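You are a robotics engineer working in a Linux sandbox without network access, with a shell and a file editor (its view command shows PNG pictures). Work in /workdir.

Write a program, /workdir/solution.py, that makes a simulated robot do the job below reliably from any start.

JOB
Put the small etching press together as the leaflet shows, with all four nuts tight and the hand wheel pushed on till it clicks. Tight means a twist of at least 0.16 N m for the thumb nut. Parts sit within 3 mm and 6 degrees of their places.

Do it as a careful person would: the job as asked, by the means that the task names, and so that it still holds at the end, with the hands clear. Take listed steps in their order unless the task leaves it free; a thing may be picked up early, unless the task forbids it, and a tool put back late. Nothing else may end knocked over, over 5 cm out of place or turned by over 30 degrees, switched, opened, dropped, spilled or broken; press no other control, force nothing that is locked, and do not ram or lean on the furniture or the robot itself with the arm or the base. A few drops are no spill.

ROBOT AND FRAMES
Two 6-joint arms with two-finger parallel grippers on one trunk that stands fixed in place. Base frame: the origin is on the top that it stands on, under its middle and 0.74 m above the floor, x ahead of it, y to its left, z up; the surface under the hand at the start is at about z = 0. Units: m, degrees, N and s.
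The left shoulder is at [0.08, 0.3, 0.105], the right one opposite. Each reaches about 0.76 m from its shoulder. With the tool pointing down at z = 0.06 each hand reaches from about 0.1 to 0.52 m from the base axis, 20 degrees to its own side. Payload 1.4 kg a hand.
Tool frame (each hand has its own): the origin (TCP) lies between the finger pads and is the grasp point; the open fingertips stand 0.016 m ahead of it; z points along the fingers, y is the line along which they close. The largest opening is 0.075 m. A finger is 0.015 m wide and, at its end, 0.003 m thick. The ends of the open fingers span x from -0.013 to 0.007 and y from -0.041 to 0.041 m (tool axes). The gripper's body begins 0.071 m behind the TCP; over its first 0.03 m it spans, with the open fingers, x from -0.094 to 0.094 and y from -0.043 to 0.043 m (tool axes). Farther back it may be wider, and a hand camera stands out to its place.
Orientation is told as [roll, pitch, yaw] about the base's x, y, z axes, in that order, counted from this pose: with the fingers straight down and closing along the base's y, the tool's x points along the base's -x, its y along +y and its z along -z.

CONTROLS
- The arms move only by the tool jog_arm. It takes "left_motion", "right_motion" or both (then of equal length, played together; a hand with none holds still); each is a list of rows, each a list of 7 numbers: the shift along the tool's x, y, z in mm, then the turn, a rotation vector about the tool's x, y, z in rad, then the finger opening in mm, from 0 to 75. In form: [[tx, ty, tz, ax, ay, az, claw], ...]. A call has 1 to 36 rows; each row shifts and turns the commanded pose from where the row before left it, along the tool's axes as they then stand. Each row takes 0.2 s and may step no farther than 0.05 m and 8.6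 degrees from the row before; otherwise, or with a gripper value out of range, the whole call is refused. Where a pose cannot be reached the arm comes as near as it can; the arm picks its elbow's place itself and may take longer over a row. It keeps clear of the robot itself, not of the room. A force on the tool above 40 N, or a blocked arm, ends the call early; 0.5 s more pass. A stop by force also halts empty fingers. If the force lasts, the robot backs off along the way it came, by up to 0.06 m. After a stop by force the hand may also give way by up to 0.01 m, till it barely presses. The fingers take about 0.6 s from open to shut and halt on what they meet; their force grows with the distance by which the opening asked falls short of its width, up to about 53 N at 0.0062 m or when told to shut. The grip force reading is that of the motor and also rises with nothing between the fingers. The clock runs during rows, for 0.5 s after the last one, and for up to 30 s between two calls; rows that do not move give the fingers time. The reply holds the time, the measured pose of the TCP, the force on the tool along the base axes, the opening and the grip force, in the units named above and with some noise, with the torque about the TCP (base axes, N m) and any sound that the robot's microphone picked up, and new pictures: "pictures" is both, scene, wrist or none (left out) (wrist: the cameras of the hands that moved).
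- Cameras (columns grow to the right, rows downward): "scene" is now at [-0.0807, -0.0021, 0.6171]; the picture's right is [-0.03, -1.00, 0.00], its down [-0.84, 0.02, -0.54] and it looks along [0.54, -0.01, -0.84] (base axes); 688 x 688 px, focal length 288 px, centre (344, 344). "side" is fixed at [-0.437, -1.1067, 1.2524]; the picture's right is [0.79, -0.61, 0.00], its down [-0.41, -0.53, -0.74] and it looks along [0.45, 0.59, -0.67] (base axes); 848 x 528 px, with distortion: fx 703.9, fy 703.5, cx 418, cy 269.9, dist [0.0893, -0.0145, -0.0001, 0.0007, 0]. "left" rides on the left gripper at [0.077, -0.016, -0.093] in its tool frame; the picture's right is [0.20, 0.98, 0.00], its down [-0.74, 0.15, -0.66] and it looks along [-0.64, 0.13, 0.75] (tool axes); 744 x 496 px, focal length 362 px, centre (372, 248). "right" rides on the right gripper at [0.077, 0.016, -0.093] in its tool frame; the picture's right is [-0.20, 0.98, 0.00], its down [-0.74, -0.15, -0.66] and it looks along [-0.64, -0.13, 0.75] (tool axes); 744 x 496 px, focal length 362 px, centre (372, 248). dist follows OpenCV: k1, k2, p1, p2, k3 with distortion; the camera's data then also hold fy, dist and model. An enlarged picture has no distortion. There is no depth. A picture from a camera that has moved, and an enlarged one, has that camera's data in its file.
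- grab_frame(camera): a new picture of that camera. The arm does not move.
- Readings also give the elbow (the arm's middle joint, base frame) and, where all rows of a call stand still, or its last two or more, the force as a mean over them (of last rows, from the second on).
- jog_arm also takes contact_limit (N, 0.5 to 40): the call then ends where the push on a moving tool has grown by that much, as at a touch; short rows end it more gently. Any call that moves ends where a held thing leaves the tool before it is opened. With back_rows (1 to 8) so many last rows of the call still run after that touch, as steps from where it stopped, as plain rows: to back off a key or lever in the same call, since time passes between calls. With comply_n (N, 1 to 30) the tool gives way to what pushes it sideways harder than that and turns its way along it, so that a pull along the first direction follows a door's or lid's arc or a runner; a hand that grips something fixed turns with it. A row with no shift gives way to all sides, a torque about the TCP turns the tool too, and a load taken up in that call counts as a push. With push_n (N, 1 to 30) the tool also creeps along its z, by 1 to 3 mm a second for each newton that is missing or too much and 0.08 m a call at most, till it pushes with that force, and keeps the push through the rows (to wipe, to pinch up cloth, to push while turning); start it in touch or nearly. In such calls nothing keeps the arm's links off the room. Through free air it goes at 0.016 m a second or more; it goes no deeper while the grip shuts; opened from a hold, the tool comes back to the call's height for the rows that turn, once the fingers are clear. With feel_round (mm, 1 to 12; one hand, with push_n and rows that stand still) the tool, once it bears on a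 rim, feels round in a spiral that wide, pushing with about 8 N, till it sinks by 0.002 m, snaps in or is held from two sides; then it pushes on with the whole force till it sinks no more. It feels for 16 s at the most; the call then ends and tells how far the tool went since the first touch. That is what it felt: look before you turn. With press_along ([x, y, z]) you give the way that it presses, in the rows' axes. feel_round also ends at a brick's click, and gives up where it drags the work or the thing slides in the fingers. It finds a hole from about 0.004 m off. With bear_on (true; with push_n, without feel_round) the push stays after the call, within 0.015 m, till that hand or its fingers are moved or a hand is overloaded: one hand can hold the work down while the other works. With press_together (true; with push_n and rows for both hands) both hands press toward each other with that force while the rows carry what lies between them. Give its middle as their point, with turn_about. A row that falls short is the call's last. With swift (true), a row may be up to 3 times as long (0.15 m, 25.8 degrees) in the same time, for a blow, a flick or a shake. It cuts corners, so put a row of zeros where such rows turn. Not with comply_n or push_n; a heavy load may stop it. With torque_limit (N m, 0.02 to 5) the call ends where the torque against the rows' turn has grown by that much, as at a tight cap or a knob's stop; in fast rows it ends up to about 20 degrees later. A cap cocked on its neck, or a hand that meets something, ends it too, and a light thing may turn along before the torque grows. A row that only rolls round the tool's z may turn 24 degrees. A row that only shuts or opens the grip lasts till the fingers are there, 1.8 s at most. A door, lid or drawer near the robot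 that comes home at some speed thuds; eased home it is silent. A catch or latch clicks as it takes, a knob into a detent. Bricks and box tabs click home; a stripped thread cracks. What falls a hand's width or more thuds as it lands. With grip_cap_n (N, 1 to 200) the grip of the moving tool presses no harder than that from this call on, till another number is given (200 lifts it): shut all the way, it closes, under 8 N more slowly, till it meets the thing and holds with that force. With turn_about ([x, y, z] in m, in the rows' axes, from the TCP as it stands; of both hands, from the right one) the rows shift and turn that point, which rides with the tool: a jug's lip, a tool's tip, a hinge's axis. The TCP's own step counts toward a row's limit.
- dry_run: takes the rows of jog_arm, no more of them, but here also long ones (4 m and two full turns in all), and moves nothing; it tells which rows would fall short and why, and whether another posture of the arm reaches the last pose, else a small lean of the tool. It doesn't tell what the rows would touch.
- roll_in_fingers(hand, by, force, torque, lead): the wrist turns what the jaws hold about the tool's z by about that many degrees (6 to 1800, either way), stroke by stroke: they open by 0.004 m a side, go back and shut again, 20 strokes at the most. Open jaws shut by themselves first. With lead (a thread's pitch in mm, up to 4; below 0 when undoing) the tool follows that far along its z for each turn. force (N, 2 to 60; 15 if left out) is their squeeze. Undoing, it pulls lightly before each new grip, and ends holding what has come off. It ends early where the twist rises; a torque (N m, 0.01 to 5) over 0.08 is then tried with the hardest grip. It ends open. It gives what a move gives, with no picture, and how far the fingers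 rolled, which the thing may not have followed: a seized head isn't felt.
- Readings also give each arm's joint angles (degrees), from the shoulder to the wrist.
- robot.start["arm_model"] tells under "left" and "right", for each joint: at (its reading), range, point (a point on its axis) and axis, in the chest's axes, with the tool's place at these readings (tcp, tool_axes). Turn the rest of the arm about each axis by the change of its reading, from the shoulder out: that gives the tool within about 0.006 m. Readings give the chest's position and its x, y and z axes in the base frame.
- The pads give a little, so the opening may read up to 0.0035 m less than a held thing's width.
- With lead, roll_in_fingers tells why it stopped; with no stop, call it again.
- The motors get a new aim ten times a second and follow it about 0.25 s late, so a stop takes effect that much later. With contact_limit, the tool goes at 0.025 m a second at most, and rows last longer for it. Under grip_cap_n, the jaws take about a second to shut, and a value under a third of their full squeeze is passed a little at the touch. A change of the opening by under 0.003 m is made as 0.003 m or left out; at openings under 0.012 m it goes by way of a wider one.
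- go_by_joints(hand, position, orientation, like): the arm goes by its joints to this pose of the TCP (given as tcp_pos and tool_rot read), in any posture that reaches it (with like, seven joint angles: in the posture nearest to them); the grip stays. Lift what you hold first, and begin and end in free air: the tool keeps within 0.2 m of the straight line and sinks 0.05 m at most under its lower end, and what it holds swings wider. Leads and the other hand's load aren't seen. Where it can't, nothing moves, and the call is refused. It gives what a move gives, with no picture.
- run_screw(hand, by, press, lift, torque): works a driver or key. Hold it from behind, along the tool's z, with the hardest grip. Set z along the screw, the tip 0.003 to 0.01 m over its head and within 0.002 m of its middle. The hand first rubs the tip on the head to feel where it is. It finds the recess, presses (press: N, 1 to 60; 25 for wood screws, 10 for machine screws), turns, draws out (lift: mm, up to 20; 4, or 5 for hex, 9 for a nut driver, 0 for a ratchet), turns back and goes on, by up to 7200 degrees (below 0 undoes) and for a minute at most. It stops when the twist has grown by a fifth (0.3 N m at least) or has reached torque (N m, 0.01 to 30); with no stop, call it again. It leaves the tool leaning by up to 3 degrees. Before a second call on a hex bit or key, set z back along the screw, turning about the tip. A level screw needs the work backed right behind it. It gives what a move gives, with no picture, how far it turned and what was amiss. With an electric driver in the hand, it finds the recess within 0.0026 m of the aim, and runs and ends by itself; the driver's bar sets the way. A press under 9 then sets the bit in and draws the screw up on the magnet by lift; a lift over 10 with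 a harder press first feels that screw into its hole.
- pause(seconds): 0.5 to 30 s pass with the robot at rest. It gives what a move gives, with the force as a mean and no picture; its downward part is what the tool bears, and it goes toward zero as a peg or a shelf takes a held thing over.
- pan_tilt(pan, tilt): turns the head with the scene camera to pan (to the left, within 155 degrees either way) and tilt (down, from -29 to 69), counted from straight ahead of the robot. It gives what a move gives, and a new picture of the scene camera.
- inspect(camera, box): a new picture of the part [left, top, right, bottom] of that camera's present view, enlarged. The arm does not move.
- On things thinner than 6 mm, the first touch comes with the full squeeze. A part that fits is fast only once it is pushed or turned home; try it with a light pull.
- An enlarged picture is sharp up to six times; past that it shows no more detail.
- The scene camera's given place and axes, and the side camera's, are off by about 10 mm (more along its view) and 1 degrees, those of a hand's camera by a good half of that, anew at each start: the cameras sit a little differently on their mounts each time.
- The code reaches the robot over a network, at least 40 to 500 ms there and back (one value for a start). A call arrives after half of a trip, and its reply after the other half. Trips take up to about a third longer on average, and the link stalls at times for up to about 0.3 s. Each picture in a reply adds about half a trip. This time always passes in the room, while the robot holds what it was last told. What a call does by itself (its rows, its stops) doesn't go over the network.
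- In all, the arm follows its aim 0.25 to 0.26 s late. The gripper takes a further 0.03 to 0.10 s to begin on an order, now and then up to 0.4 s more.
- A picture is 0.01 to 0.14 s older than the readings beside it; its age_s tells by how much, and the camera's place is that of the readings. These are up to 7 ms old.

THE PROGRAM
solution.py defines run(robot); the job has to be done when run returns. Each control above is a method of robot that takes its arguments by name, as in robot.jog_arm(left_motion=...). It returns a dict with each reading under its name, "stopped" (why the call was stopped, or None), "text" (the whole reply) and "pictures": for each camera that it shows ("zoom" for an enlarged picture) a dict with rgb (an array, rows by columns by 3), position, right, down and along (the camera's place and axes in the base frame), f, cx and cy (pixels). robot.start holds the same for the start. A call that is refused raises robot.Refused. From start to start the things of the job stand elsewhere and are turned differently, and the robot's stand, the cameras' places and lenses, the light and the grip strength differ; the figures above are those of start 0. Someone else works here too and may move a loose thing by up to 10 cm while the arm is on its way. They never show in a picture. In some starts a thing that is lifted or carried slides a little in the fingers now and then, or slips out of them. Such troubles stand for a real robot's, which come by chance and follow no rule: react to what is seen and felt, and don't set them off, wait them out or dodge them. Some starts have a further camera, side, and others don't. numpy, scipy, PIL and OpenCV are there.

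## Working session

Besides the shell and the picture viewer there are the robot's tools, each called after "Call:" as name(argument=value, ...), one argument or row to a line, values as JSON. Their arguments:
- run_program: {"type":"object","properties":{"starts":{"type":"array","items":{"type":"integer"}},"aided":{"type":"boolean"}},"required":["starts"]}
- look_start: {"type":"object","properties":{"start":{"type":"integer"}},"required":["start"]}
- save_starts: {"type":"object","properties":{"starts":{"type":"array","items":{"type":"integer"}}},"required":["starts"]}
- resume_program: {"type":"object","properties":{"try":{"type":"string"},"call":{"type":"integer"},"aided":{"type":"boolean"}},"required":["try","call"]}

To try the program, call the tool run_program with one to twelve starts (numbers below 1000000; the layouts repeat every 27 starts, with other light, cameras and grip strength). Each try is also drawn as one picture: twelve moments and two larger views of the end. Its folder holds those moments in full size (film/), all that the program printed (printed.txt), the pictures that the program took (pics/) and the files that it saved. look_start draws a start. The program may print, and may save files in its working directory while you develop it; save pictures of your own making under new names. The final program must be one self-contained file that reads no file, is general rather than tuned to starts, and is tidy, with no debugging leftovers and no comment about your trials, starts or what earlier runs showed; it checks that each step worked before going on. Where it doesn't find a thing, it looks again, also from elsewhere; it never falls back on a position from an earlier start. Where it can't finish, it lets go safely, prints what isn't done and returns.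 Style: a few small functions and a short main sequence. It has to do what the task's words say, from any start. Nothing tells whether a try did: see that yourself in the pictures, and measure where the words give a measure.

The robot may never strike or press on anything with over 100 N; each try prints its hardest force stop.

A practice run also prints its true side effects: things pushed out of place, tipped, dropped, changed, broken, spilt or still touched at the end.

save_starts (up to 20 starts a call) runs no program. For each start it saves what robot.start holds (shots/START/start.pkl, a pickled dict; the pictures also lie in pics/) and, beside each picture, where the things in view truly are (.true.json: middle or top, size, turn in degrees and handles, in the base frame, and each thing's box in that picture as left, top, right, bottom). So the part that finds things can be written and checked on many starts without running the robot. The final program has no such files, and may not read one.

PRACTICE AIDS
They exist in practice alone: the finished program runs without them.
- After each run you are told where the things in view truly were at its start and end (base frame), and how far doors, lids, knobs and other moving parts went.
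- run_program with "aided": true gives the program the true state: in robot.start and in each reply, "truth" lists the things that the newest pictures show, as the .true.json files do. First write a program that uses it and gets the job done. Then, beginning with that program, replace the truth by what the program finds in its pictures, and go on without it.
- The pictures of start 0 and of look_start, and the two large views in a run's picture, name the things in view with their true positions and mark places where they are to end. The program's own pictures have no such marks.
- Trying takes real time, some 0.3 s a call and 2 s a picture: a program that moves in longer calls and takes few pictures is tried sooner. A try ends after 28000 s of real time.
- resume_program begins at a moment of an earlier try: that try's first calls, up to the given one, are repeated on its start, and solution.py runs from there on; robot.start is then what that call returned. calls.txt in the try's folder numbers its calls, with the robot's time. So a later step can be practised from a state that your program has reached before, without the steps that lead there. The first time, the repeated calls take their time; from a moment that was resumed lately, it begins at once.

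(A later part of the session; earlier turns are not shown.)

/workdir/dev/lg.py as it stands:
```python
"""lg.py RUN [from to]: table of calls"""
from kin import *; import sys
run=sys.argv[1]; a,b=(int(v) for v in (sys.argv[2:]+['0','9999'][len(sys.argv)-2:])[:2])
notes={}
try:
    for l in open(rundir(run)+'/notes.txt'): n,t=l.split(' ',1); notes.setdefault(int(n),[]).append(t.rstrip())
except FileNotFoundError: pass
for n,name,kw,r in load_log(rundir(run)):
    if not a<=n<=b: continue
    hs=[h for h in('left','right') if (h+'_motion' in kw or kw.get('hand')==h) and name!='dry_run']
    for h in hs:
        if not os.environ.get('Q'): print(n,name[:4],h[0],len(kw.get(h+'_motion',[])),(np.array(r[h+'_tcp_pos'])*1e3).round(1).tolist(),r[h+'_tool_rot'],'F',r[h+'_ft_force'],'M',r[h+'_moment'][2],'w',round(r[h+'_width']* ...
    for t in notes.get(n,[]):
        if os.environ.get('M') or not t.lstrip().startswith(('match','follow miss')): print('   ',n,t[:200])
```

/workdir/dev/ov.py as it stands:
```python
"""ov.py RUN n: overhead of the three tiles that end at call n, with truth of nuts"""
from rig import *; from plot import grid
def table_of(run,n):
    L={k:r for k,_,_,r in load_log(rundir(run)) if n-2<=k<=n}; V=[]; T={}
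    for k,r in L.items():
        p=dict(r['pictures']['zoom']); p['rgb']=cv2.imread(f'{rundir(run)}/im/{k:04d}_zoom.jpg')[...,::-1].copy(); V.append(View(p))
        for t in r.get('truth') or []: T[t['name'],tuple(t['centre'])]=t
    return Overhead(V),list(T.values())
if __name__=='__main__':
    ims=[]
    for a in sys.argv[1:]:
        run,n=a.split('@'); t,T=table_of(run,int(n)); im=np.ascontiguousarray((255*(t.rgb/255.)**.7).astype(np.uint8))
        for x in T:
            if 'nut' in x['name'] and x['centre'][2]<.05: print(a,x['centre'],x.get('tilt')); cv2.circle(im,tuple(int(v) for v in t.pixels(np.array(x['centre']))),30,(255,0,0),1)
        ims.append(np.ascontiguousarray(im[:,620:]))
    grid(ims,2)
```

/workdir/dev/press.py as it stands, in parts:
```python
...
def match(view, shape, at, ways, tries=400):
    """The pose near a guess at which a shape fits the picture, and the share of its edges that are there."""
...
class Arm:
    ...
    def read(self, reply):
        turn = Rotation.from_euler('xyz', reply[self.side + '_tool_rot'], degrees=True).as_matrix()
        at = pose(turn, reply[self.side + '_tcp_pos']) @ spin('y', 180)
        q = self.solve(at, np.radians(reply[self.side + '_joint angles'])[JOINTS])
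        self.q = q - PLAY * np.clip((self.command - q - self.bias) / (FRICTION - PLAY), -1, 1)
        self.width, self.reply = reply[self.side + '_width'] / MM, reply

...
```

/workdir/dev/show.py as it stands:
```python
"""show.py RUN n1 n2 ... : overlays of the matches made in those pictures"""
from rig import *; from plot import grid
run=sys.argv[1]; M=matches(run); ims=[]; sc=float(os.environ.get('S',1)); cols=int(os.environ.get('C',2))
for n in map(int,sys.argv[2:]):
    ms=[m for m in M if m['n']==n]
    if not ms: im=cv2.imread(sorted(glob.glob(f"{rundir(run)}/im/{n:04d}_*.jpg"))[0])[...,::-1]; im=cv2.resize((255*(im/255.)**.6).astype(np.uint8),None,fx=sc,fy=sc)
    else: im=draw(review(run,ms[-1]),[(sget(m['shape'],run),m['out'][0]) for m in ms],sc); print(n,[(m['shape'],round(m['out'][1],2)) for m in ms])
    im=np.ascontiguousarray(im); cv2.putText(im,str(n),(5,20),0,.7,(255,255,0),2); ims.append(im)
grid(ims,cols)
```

```bash
cd /workdir/dev; S=1 C=2 python3 show.py 47.151 410 417 442 467
```

```text
410 [('bearing bar', np.float64(1.0))]
417 [('bearing bar', np.float64(0.96))]
442 [('bearing bar', np.float64(0.48))]
467 [('bearing bar', np.float64(0.49))]
```

View /tmp/m.png

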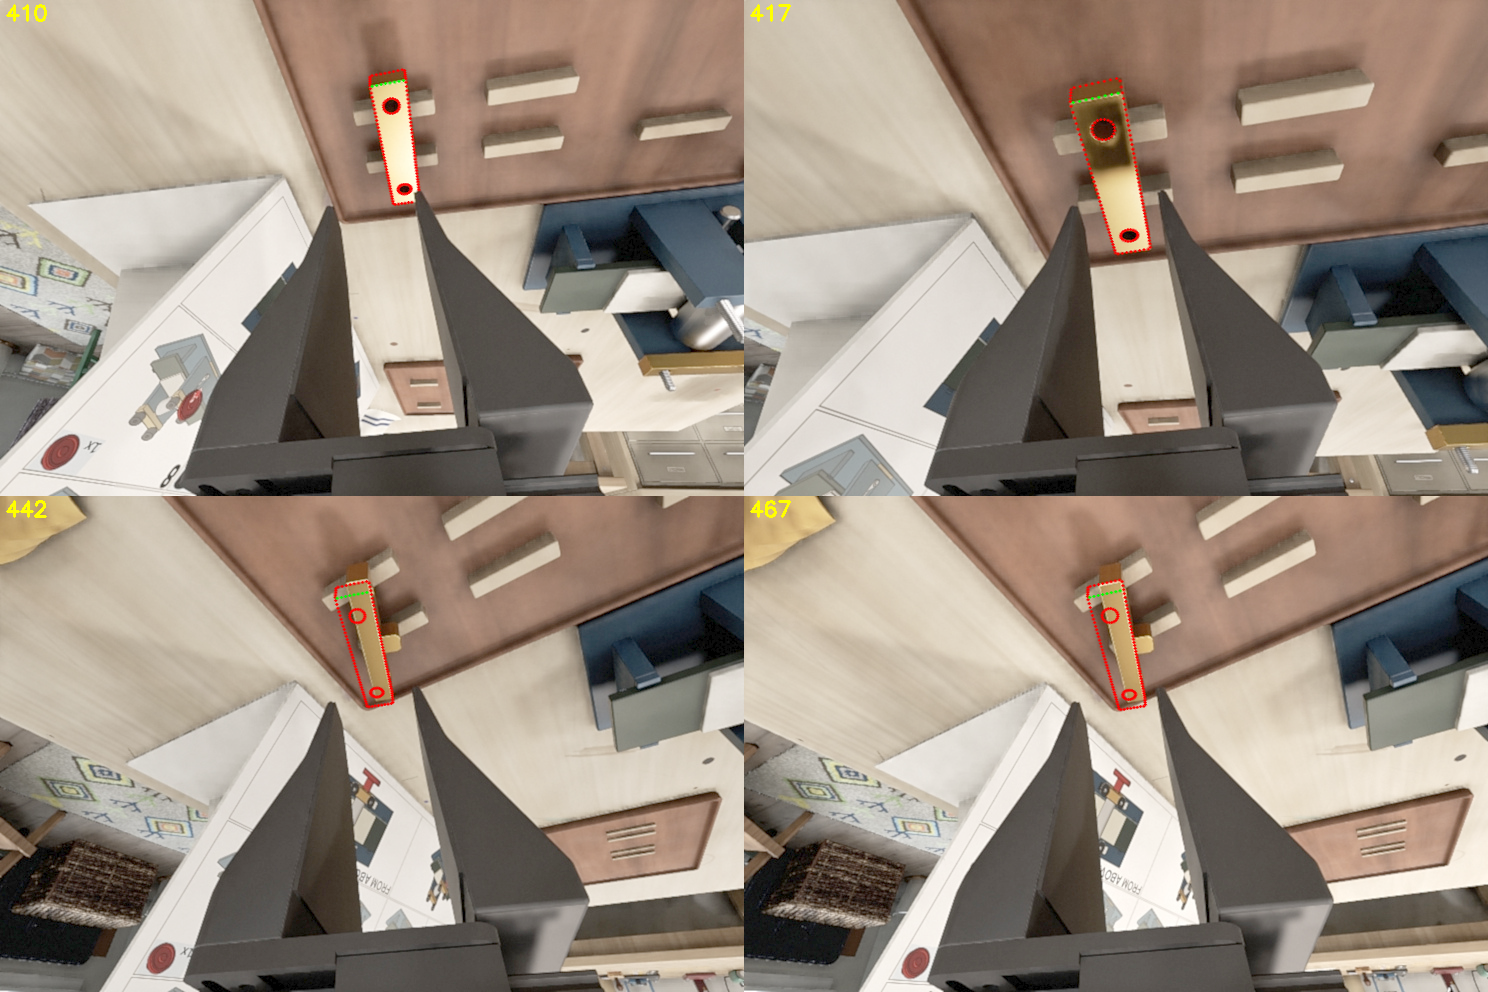

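```bash
cd /workdir/dev; cat crop.py; python3 lg.py 47.151 405 445 | cut -c1-220
```

```text
"""crop.py RUN x0 y0 x1 y1 n... : enlarged crops with overlays"""
from rig import *; from plot import grid
run=sys.argv[1]; x0,y0,x1,y1=map(int,sys.argv[2:6]); M=matches(run); ims=[]; sc=int(os.environ.get('S',3))
for n in map(int,sys.argv[6:]):
    ms=[m for m in M if m['n']==n]
    if not ms or os.environ.get('RAW'): im=cv2.imread(sorted(glob.glob(f"{rundir(run)}/im/{n:04d}_*.jpg"))[0])[...,::-1]; im=cv2.resize((255*(im/255.)**.6).astype(np.uint8),None,fx=sc,fy=sc,interpolation=cv2.INTER_CUBIC)
    else: im=draw(review(run,ms[0]),[(sget(m['shape'],run),m['out'][0]) for m in ms[:1]],sc)
    im=np.ascontiguousarray(im[y0*sc:y1*sc,x0*sc:x1*sc]); cv2.putText(im,str(n),(5,20),0,.7,(255,255,0),2); ims.append(im)
grid(ims,int(os.environ.get('C',3)))
405 jog_ r 1 [83.0, -547.4, 152.2] [1.3, 2.7, -84.8] F [-0.2, -7.5, 3.6] M 0.02 w 28.3 0   
407 jog_ r 36 [456.9, -115.7, 145.5] [-2.4, -10.8, 80.5] F [-11.6, -5.3, -6.6] M -0.11 w 28.3 0   
408 jog_ r 6 [435.7, -51.5, 141.2] [-3.5, -11.3, 93.8] F [-9.0, -6.8, -5.1] M -0.11 w 28.3 0   
409 jog_ r 5 [450.1, -54.7, 102.4] [-1.6, -8.6, 93.0] F [-11.3, -6.7, -4.1] M -0.07 w 28.3 0   
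    410 SIZE bearing bar [451.2 -23.9 11.5 | -1.0 -1.2 91.2] tilt 1 slant 0
411 jog_ r 5 [441.9, -29.9, 84.2] [-0.4, -7.5, 92.7] F [-11.0, -8.9, -4.9] M 0.1 w 28.3 0   
412 jog_ r 4 [441.4, -27.6, 56.0] [0.5, -7.8, 92.3] F [-0.8, -1.2, 1.7] M 0.12 w 28.3 0   
    413 STEER [-0.6 -0.1 7.6 | 0.1 0.6 -0.4]
414 jog_ r 10 [440.6, -28.0, 42.6] [0.6, -7.2, 92.9] F [2.2, 1.2, 1.9] M 0.06 w 28.3 0   
    415 STEER [-1.2 1.4 -5.6 | 0.2 1.0 0.2]
416 jog_ r 10 [441.1, -27.0, 48.6] [0.2, -8.3, 93.0] F [0.5, 0.0, 3.2] M 0.08 w 28.3 0   
    417 STEER [0.2 0.0 1.2 | 0.7 0.2 0.4]
418 jog_ r 9 [442.4, -25.9, 33.2] [0.0, -8.5, 93.0] F [2.4, 1.5, 2.3] M 0.12 w 28.3 0   
419 jog_ r 4 [442.8, -25.2, 29.3] [-0.2, -8.6, 93.0] F [2.5, 0.7, 2.3] M 0.07 w 28.3 0   
    419 GRASP bearing bar [2.3 -0.6 -0.1 | 0.3 -0.1 0.5]
420 jog_ r 1 [443.1, -25.2, 29.2] [-0.3, -8.6, 93.0] F [1.6, 1.0, 3.3] M 0.08 w 15.4 52   
421 jog_ r 6 [444.4, -25.3, 59.1] [-0.6, -8.9, 93.0] F [-0.3, -1.0, -0.4] M 0.03 w 0.0 37  stopped in row 6 (right hand): the held thing left the tool; the commanded pose is now the measured one ['stopped in row 6 (right
    421 TROUBLE the right arm was stopped (stopped in row 6 (right hand): the held thing left the tool; the commanded pose is now the measured one)
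422 jog_ l 2 [83.0, 543.7, 151.3] [-1.0, 4.5, 85.3] F [0.7, 5.9, 3.0] M -0.03 w 28.3 0   
423 jog_ l 2 [82.2, 543.6, 151.1] [-1.0, 4.5, 85.4] F [0.4, 3.4, 1.3] M -0.03 w 28.3 0   
424 jog_ l 3 [82.2, 543.6, 151.1] [-1.0, 4.5, 85.4] F [-0.6, 2.3, 2.1] M 0.0 w 28.3 0   
425 jog_ r 2 [444.4, -25.3, 59.1] [-0.6, -8.9, 93.1] F [-1.4, -0.1, -0.5] M 0.03 w 0.0 38   
426 jog_ r 2 [444.1, -24.9, 59.1] [-0.6, -8.9, 93.1] F [0.3, -0.7, -0.6] M -0.01 w 0.0 38   
427 jog_ r 1 [444.0, -24.8, 59.1] [-0.6, -8.9, 93.1] F [1.0, 1.1, 1.0] M 0.04 w 12.0 0   
428 jog_ r 11 [448.2, -26.5, 134.1] [-6.6, -11.7, 94.0] F [2.8, 0.7, -2.7] M 0.03 w 12.0 0   
429 go_b l 0 [82.7, 543.2, 151.0] [-1.2, 4.6, 85.4] F [1.2, 0.9, -1.2] M -0.01 w 28.3 0   
430 jog_ l 4 [84.2, 543.0, 151.8] [-0.7, 4.5, 85.2] F [-0.5, 5.1, -0.7] M -0.04 w 28.3 0   
431 go_b r 0 [448.2, -26.4, 134.9] [-6.7, -11.7, 94.0] F [3.5, 2.6, -2.0] M 0.04 w 12.0 0   
432 jog_ r 36 [123.0, -565.7, 153.5] [0.7, 0.1, -71.2] F [1.1, -7.2, 2.7] M 0.07 w 12.0 0   
433 jog_ r 6 [81.9, -554.7, 151.4] [0.4, 1.2, -84.3] F [2.4, -6.9, 3.2] M 0.1 w 12.0 0   
    437 SURVEY [269.3 104.5 0.0 | 0.0 0.0 2.0] [35.1 11.3 0.0 | 0.0 0.0 0.0] 2 {'hand wheel': [[238.0, -160.0]], 'bearing bar': [[462.0, -8.0]], 'thumb nut': [[469.0, -103.0], [474.0, -262.0], [385.0, -97.0],
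438 jog_ r 1 [80.9, -553.6, 150.9] [0.3, 1.4, -84.4] F [0.3, -4.7, 1.1] M 0.07 w 26.9 0   
440 jog_ r 34 [432.2, -40.1, 143.0] [-2.2, -12.5, 72.3] F [-10.7, -8.2, -6.7] M -0.1 w 26.9 0   
441 jog_ r 5 [437.3, -39.8, 106.6] [-0.8, -8.7, 72.3] F [-8.1, -6.8, -3.2] M -0.09 w 26.9 0   
    442 TROUBLE the bearing bar is not where it was
443 jog_ l 2 [84.2, 543.3, 153.6] [-0.7, 4.0, 85.5] F [0.2, -0.3, -0.5] M 0.02 w 28.3 0   
444 jog_ l 2 [84.3, 543.3, 153.6] [-0.7, 4.0, 85.5] F [0.1, 0.3, -0.5] M -0.01 w 28.3 0   
445 jog_ l 3 [84.3, 543.3, 153.6] [-0.7, 4.0, 85.5] F [0.4, -0.8, 0.0] M 0.0 w 28.3 0   
```

```bash
cd /workdir/dev; RAW=1 S=4 C=2 python3 crop.py 47.151 290 30 470 250 442 467; cat rig.py; cat flip2.py
```

```text
"""dev wrapper: logging, overlays of matches, state snapshots"""
import sys, os, pickle, time, glob, importlib.util, shutil
import numpy as np, cv2
from kin import Log, load_log, rundir
if os.getcwd().startswith('/workdir/runs/'):
    shutil.copy('/workdir/dev/press.py','press.py'); sys.path.insert(0,os.getcwd())
import press as P
from press import *
NAME={id(v):k for k,v in SHAPES.items()}
def draw(view,items,scale=2,crop=None):
    im=cv2.resize((255*(view.rgb/255.)**.6).astype(np.uint8),None,fx=scale,fy=scale,interpolation=cv2.INTER_CUBIC); U=[]
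    for sh,M in items:
        E,u,n,w=view.outline(sh,M); U.append(u)
        for p,r in zip(u,w): cv2.circle(im,tuple(int(v) for v in ((p+.5)*scale-.5)*16),14,(255,0,0) if r>.5 else (0,255,0),-1,cv2.LINE_AA,4)
    if crop is not None and sum(map(len,U)):
        U=np.vstack(U)*scale; a=np.maximum(U.min(0)-crop,0).astype(int); b=(U.max(0)+crop).astype(int); im=im[a[1]:b[1],a[0]:b[0]]
    return im
SEEN={}
def sname(sh):
    if id(sh) in NAME: return NAME[id(sh)]
    if id(sh) not in SEEN:
        SEEN[id(sh)]=(f'shape{len(SEEN)}',sh); os.makedirs('shapes',exist_ok=True)
        pickle.dump(sh,open(f'shapes/{SEEN[id(sh)][0]}.pkl','wb'))
    return SEEN[id(sh)][0]
def sget(n,run): return SHAPES[n] if n in SHAPES else pickle.load(open(f'{rundir(run)}/shapes/{n}.pkl','rb'))
def hook(robot,verbose=True):
    robot=Log(robot); raw=P.match; f=open('matches.pkl','wb'); init=P.View.__init__
    def vinit(self,picture,*a,**k): init(self,picture,*a,**k); self.n=robot.n
    def match(view,shape,at,ways,tries=400):
        out=raw(view,shape,at,ways,tries)
        pickle.dump(dict(n=view.n,f=view.f,centre=view.centre,pose=view.pose,bl=[(sname(s),p) for s,p in view.blockers],shape=sname(shape),at=at,ways=ways,tries=tries,out=out),f); f.flush()
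        if verbose: note(f'match {sname(shape)} {out[1]:.2f} moved {fmt(gap(at,out[0]))}')
        return out
    follow=P.Arm.follow
    def fol(self,path,*a,**k):
        try: follow(self,path,*a,**k)
        finally: note('   follow miss',fmt(gap(self.place(path[-1]),self.pose)),'dq',np.degrees(self.q-path[-1]).round(2),'bias',np.degrees(self.bias).round(1))
    P.Arm.follow=fol
    P.match=match; P.View.__init__=vinit; P.robot_log=robot; P.note=note; P.fmt=fmt; P.tr=tr
    return robot
def note(*a):
    with open('notes.txt','a') as f: print(P.robot_log.n,*a,file=f)
def truth_survey(job,noise=.008):
    """stand-in for the scene survey"""
    th={}; rng=np.random.default_rng(1)
    for t in job.robot.start['truth']: th[t['name'],tuple(t['centre'])]=t
    job.trays=[]; job.loose={}
    for t in th.values():
        x,y,z=t['centre']; x,y=np.array([x,y])+rng.normal(size=2)*noise; n=t['name'].replace(' pad',''); yaw=t.get('yaw',0)
        if n=='press frame': job.frame=flat(x,y,0,yaw+180)
        elif 'tray' in n: job.trays.append(flat(x,y,0,yaw))
        elif n in SHAPES:
            z={'lower roller':z,'top roller':z,'bed plate':z-.003,'felt':z-.002,'bearing bar':z,'thumb nut':z-.007,'hand wheel':z-.0145}[n]
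            job.loose.setdefault(n,[]).append(flat(x+.01*(n=='top roller'),y,z,yaw+180))
def matches(run):
    out=[]
    with open(rundir(run)+'/matches.pkl','rb') as f:
        while True:
            try: out.append(pickle.load(f))
            except EOFError: return out
def review(run,m):
    files=sorted(glob.glob(f"{rundir(run)}/im/{m['n']:04d}_*.jpg"))
    return View(dict(rgb=cv2.imread(files[0])[...,::-1].copy(),f=m['f'],cx=m['centre'][0]+.5,cy=m['centre'][1]+.5),m['pose'],[(sget(n,run),p) for n,p in m['bl']])
class Pick(pickle.Pickler):
    def persistent_id(s,o): return 'robot' if isinstance(o,Log) else 'S'+NAME[id(o)] if id(o) in NAME else None
def save(job,tag):
    with open(f'state_{tag}.pkl','wb') as f: Pick(f).dump(job)
    print(f'== {tag}: call {job.robot.n} clock {max(a.reply["clock"] for a in job.arms)}')
def load(robot,run,tag):
    class Un(pickle.Unpickler):
        def persistent_load(s,k): return robot if k=='robot' else SHAPES[k[1:]]
    return Un(open(f'{rundir(run)}/state_{tag}.pkl','rb')).load()
def fmt(d): return f'[{d[0]*1e3:.1f} {d[1]*1e3:.1f} {d[2]*1e3:.1f} | {d[3]/DEG:.1f} {d[4]/DEG:.1f} {d[5]/DEG:.1f}]'
def tr(robot,name): return [(t['centre'],t['yaw'],t['tilt']) for t in robot.__dict__.get('truth') or [] if name in t['name']]
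def txt(r): return [l for l in r['text'].split('\n') if not l.startswith(('clock','left_','right_','chest','head','left joints','right joints'))]
def rebuilt(job):
    old=job.built; job.built=copy.copy(SHAPES['frame']); job.built.planes=job.built.planes+old.planes[len(job.built.planes):]
def tiles(job):
    sc=View(job.robot.start['pictures']['scene']); out=[]
    for y in (.36,-.03,-.42):
        u=np.clip(sc.pixels(np.array([.26,y,0])),115,688-115).round()
        out.append(job.robot.inspect(camera='scene',box=[int(v) for v in (*(u-115),*(u+115))]))
    return out
def fake_survey(job,noise=.006):
    for arm in job.arms: arm.park()
    job.busy=None; first=job.frame is None
    th={(t['name'],tuple(t['centre'])):t for r in [job.robot.start]*first+tiles(job) for t in r.get('truth') or []}
    rng=np.random.default_rng(job.robot.n); job.trays=[]; job.loose={}
    note('TRUTH',[(t['name'],t['centre'],t.get('yaw'),t.get('tilt')) for t in th.values() if 'tray' not in t['name'] and 'yaw' in t])
    fr=[flat(*t['centre'][:2],0,t['yaw']+180) for t in th.values() if t['name']=='press frame'][0]
    if first or norm(gap(job.frame,fr)[:2])>.02: job.frame_moved(fr)
    for t in th.values():
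        x,y,z=t['centre']; l=apply(inv(fr),t['centre']); x,y=np.array([x,y])+rng.normal(size=2)*noise; n=t['name'].replace(' pad',''); yaw=t.get('yaw',0)
        if 'tray' in n: job.trays.append(flat(x,y,0,yaw))
        elif n in SHAPES and not(abs(l[0])<.1 and abs(l[1])<.055):
            z={'lower roller':z,'top roller':z,'bed plate':z-.003,'felt':z-.002,'bearing bar':z,'thumb nut':z-.007,'hand wheel':z-.0145}[n]
            at=flat(x,y,z,yaw+180)
            job.loose.setdefault(n,[]).append(at@shift(y=-.01*(n=='top roller')))
def fake_seek(job,name):
    fake_survey(job)
    if not job.loose.get(name): raise Trouble(f'no {name} is to be seen')

def report(job):
    """truth of the parts in the frame (aided only)"""
    sc=View(job.robot.pan_tilt(pan=0,tilt=57)['pictures']['scene']); u=sc.pixels(job.frame[:3,3]+(0,0,.04))
    r=job.robot.inspect(camera='scene',box=[int(v) for v in (*(u-65),*(u+65))]); T=[t for t in r.get('truth') or [] if 'yaw' in t]
    fr=[flat(*t['centre'][:2],0,t['yaw']+180) for t in T if t['name']=='press frame']
    if not fr: return
    out=[]
    for t in T:
        l=apply(inv(fr[0]),t['centre'])*1e3
        if abs(l[0])<110 and abs(l[1])<90 and t['name']!='press frame': out.append(f"{t['name'][:9]} {l[0]:.1f},{l[1]:.1f},{l[2]:.1f}"+(f" y{(t['yaw']-yaw_of(fr[0])+90)%180-90:.1f}" if t['name'][:3] in('bed','fel','bea') else ''))
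    print('END','; '.join(out)); note('END','; '.join(out))
def snapshots(extra=None):
    raw=P.persist
    def persist(step,job):
        if extra: extra(step,job)
        raw(step,job); tag=step.__name__+(str(11-len(job.todo)) if step is P.mount else '')
        with open(f'state_{tag}.pkl','wb') as f: Pick(f).dump(job)
        note('STATE',tag,max(a.reply["clock"] for a in job.arms)); P.last_job=job
    P.persist=persist
import sys; sys.path.insert(0,'/workdir/dev')
from rig import *
import flip1
def run(robot):
    robot=hook(robot); job=load(robot,'40.1','dumpedfliph'); flip1.WHERE=None
    persist(flip1.right_it,job); put_down(job,job.left,WHEEL); flip1.state(job,'hand wheel','after')
```

View /tmp/m.png

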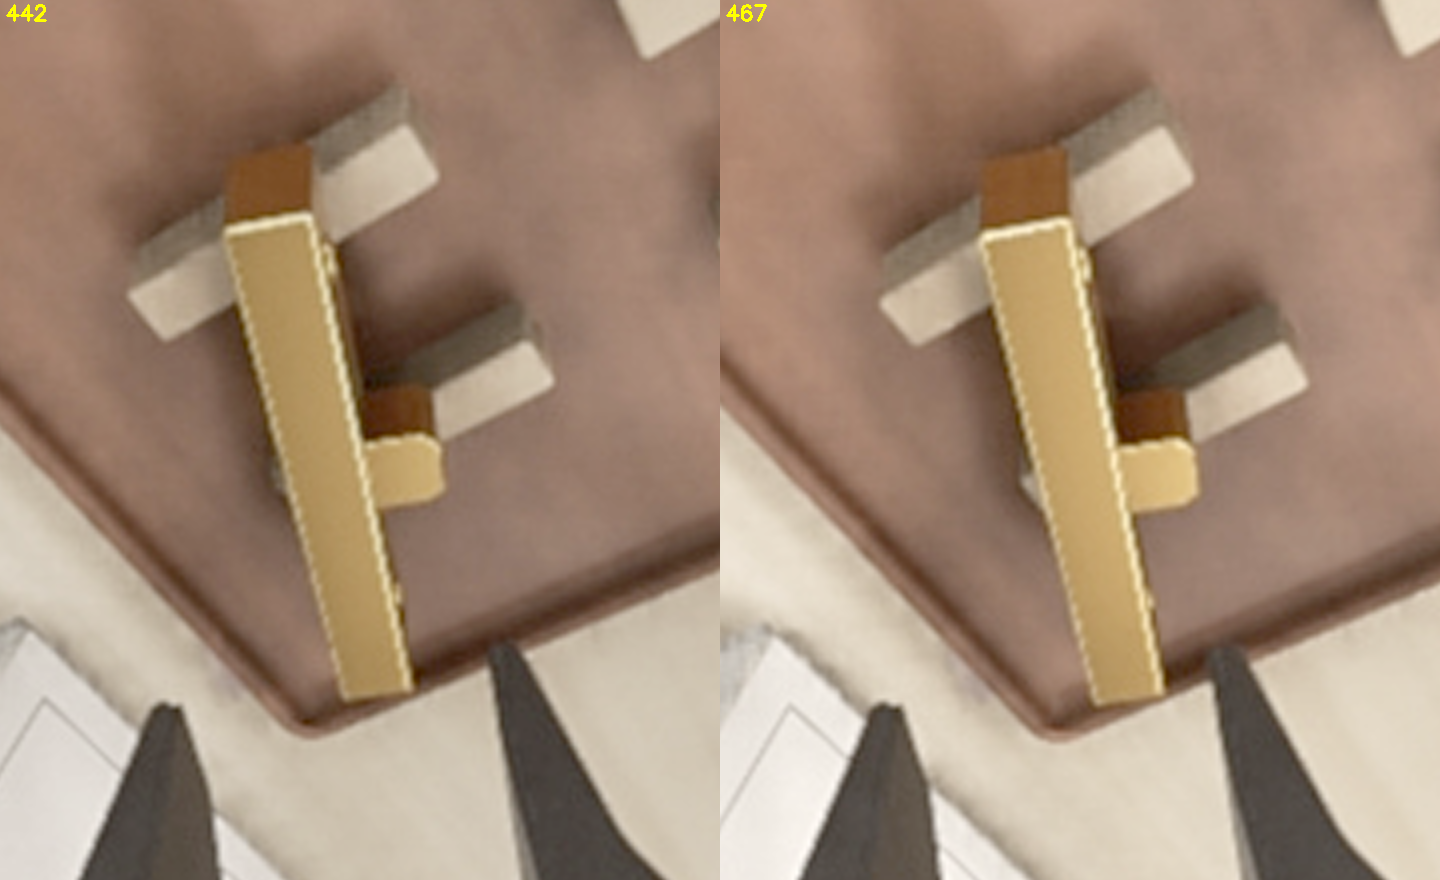

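```bash
cd /workdir/dev; cat > sz.py <<'E'
import re,glob,collections,sys
S=collections.defaultdict(list)
for f in sorted(glob.glob('/workdir/runs/04[137]_*/notes.txt')+glob.glob('/workdir/runs/037_*/notes.txt')):
    L=open(f).read().split('\n'); first={}
    for l in L:
        m=re.match(r'(\d+) match (.+?) (\d\.\d\d) moved',l)
        if m: first.setdefault(m[1],float(m[3]))
        m=re.match(r'(\d+) SIZE (.+?) \[',l)
        if m: S[m[2]].append(first[m[1]])
for k,v in S.items(): print(k,len(v),sorted(v)[:14])
E
python3 sz.py; head -30 sv8.py; cat flip1.py; cat kin.py | head -60
```

```text
lower roller 19 [0.62, 0.63, 0.64, 0.66, 0.67, 0.68, 0.68, 0.71, 0.71, 0.72, 0.74, 0.74, 0.74, 0.74]
bed plate 19 [0.93, 0.93, 0.94, 0.95, 0.99, 0.99, 0.99, 0.99, 0.99, 0.99, 1.0, 1.0, 1.0, 1.0]
felt 28 [1.0, 1.0, 1.0, 1.0, 1.0, 1.0, 1.0, 1.0, 1.0, 1.0, 1.0, 1.0, 1.0, 1.0]
top roller 18 [0.63, 0.66, 0.67, 0.68, 0.7, 0.7, 0.71, 0.72, 0.72, 0.72, 0.72, 0.72, 0.74, 0.75]
bearing bar 45 [0.78, 0.84, 0.85, 0.87, 0.9, 0.9, 0.9, 0.92, 0.92, 0.92, 0.92, 0.94, 0.94, 0.96]
thumb nut 102 [0.18, 0.19, 0.22, 0.51, 0.57, 0.57, 0.66, 0.91, 0.95, 0.96, 0.96, 0.96, 0.96, 0.96]
hand wheel 47 [0.35, 0.58, 0.58, 0.7, 0.73, 0.78, 0.79, 0.8, 0.82, 0.83, 0.83, 0.83, 0.84, 0.84]
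"""first survey with the current code: errors of parts, trays; chosen grips of nuts near a rim"""
from ov import *
for run in sys.argv[1:]:
    n=int([l for l in open(rundir(run)+'/notes.txt') if 'SURVEY' in l][0].split()[0])
    t,T=table_of(run,n); job=type('J',(),dict(frame=None,drift=np.eye(4),built=SHAPES['frame'],frame_moved=lambda s,to:setattr(s,'frame',to)))(); find_frame(job,t)
    trays=t.trays(); f=t.parts([p.name for p in [LOWER_ROLLER, BED, FELT, TOP_ROLLER, *BARS, *NUTS, WHEEL]])
    F=[x for x in T if x['name']=='press frame']; s=f'{run} trays {len(trays)} found {[len(v) for v in f.values()]}'
    if F:
        o=np.array(F[0]['centre'][:2])-job.frame[:2,3]; e=[]
        for name,ps in f.items():
            c=[x['centre'] for x in T if x['name'].startswith(name)]
            e+=[min(norm(k[:2]-p[:2,3]-o) for k in c) for p in ps if c and name!='top roller']
        s+=f" yaw {wrap(F[0]['yaw']+180-yaw_of(job.frame)):.0f} off {(o*1e3).round()} err {np.round(np.array(e)*1e3).astype(int).tolist()}"
    for at in f['thumb nut']:
        for tr_ in trays:
            d=.124-np.abs(apply(inv(tr_),at[:3,3])[:2]).max()
            if abs(d)<.022: s+=f' rim {d*1e3:.0f}'
    print(s,flush=True)
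"""dev: tips parts over on purpose, then lets the program set them upright"""
import sys; sys.path.insert(0,'/workdir/dev')
from rig import *
def state(job,name,tag):
    for a in job.arms: a.park()
    job.busy=None; r=job.robot.pan_tilt(pan=0,tilt=57)
    T={tuple(t['centre']):t['tilt'] for t in r.get('truth') or [] if t['name']==name}
    note('TRUE',tag,name,T); print(tag,T)
def dump(job,arm,part,at,how):
    mid=.009 if part.name=='thumb nut' else .0225; foot=part.shape.foot(at)
    take(job,arm,part._replace(grips=across(mid,.004,(-36,36))),at)
    over=shift(z=mid)@spin('y',180)@shift(z=-mid); high=.004
    def best_of(tilt,foot): return max((part.shape.laid(spin('z',t)@spin('y',tilt*np.sign(-arm.held[0,2])),foot) for t in range(0,360,30)),key=lambda g:-arm.strain(shift(z=high)@g@inv(arm.held)))
    if part is WHEEL:
        high=.035; goal=best_of(-112,foot); goal=max((goal,best_of(112,foot)),key=lambda g:-(g@inv(arm.held))[2,2])
    else:
        arm.held=arm.held@over; side=put_down(job,arm,part)@over
        if how=='side': return side[:3,3]
        take(job,arm,part._replace(grips=across(mid,.004,(-123,123))),side)
        goal=best_of(160,foot); goal=max((goal,best_of(-160,foot)),key=lambda g:-(g@inv(arm.held))[2,2])
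    arm.travel(shift(z=high)@job.offset(arm)@goal@inv(arm.held),HIGH); let_go(arm,part,shift(z=.05)); return foot
def right_it(job):
    part=job.todo[0]; arm=getattr(job,part.side); still=holds(arm,part)
    if WHERE is not None: job.loose[part.name].sort(key=lambda a:norm(a[:2,3]-WHERE[:2]))
    if still or fetch(job,arm,part): regrip(job,arm,part,still)
    print('  held',fmt(gap(inv(part.grip),arm.held)),'call',job.robot.n)
def run(robot):
    global WHERE
    robot=hook(robot); job=Job(robot,[WHEEL,*NUTS,LOWER_ROLLER, BED, FELT, TOP_ROLLER, *BARS]); k=int(os.getcwd().split('start')[1])%2
    persist(wake,job); persist(place_frame,job); save(job,'placed'); rest=job.todo[5:]
    for part,how in [[(NUTS[0],'flip'),(NUTS[0],'side')],[(WHEEL,'flip'),(NUTS[0],'flip')]][k]:
        job.todo=([WHEEL,*NUTS] if part is WHEEL else [*NUTS,WHEEL])+rest
        try:
            survey(job); places=job.loose[part.name]; at=places.pop(int(np.argmin([abs(job.right.distance(a)-.28) for a in places])))
            WHERE=dump(job,job.right,part,at,how); state(job,part.name,'dumped '+how); survey(job); places=job.loose[part.name]
            print('  noted',[(a[:2,3]*1e3).round().tolist() for a in places],WHERE.round(3)); job.tried=[]; save(job,'dumped'+how+part.name[:1])
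            persist(right_it,job); arm=getattr(job,part.side)
            put_down(job,arm,part); state(job,part.name,'after')
        except Trouble as e: print('FAILED',e); clear_hands(job)
import numpy as np, pickle, os, glob, cv2
np.set_printoptions(linewidth=200,suppress=True)
from scipy.spatial.transform import Rotation as Rot
DOWN=np.diag([-1.,1,-1])
J6=[0,1,3,4,5,6]
def T(R=np.eye(3),p=(0,0,0)):
    M=np.eye(4); M[:3,:3]=R; M[:3,3]=p; return M
def rv(v): return Rot.from_rotvec(v).as_matrix()
def lg(R): return Rot.from_matrix(R).as_rotvec()
def eul(r,p,y): return Rot.from_euler('xyz',[r,p,y],degrees=True).as_matrix()
inv=np.linalg.inv
def read_pose(r,h): return T(eul(*r[h+'_tool_rot'])@DOWN, r[h+'_tcp_pos'])
def read_q(r,h): return np.radians(r[h+'_joint angles'])[J6]
class Kin:
    def __init__(s,start,h):
        m=start['arm_model'][h]; c=np.array(start['chest position'])
        s.q0=np.radians(m['at'])[J6]; s.lim=np.radians(m['range'])[J6]
        s.pt=np.array(m['point'])[J6]+c; s.ax=np.array(m['axis'])[J6]; s.ax/=np.linalg.norm(s.ax,axis=1)[:,None]
        s.T0=T(Rot.from_matrix(np.array(m['tool_axes']).T).as_matrix(),np.array(m['tcp'])+c)
    def fk(s,q,jac=False):
        M=np.eye(4); A=[];P=[]
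        Rs=rv(s.ax*(q-s.q0)[:,None])
        for R,a,p in zip(Rs,s.ax,s.pt):
            A.append(M[:3,:3]@a); P.append(M[:3,:3]@p+M[:3,3])
            M=M@T(R,p-R@p)
        M=M@s.T0
        if not jac: return M
        A=np.array(A);P=np.array(P)
        return M,np.vstack([np.cross(A,M[:3,3]-P).T,A.T])
    def ik(s,G,q=None):
        q=(s.q0 if q is None else q).copy()
        for i in range(60):
            M,J=s.fk(q,True)
            e=np.r_[G[:3,3]-M[:3,3],lg(G[:3,:3]@M[:3,:3].T)]
            if np.abs(e).max()<1e-7: break
            d=J.T@np.linalg.solve(J@J.T+1e-6*np.eye(6),e)
            q+=d*min(1,0.3/np.abs(d).max())
        return q
    def margin(s,q): return np.degrees(np.minimum(q-s.lim[:,0],s.lim[:,1]-q))
class Log:
    def __init__(s,robot):
        s.r=robot; s.start=robot.start; s.Refused=robot.Refused; s.f=open('log.pkl','wb'); s.n=0; s.put('start',{},robot.start)
    def put(s,name,kw,r):
        os.makedirs('im',exist_ok=True)
        for k,v in r.get('pictures',{}).items(): cv2.imwrite(f'im/{s.n:04d}_{k}.jpg',v['rgb'][...,::-1],[cv2.IMWRITE_JPEG_QUALITY,96,cv2.IMWRITE_JPEG_SAMPLING_FACTOR,cv2.IMWRITE_JPEG_SAMPLING_FACTOR_444])
        r=dict(r); r['pictures']={k:{a:b for a,b in v.items() if a!='rgb'} for k,v in r.get('pictures',{}).items()}
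        pickle.dump((s.n,name,kw,r),s.f); s.f.flush()
        if r.get('truth'): s.truth=r['truth']
    def __getattr__(s,name):
        def f(**kw):
            r=getattr(s.r,name)(**kw); s.n+=1; s.put(name,kw,r); return r
        return f
def load_log(d):
    out=[]
    with open(d+'/log.pkl','rb') as f:
        while True:
            try: out.append(pickle.load(f))
            except EOFError: return out
class Raw:
    """open-loop command tracking for experiments"""
```

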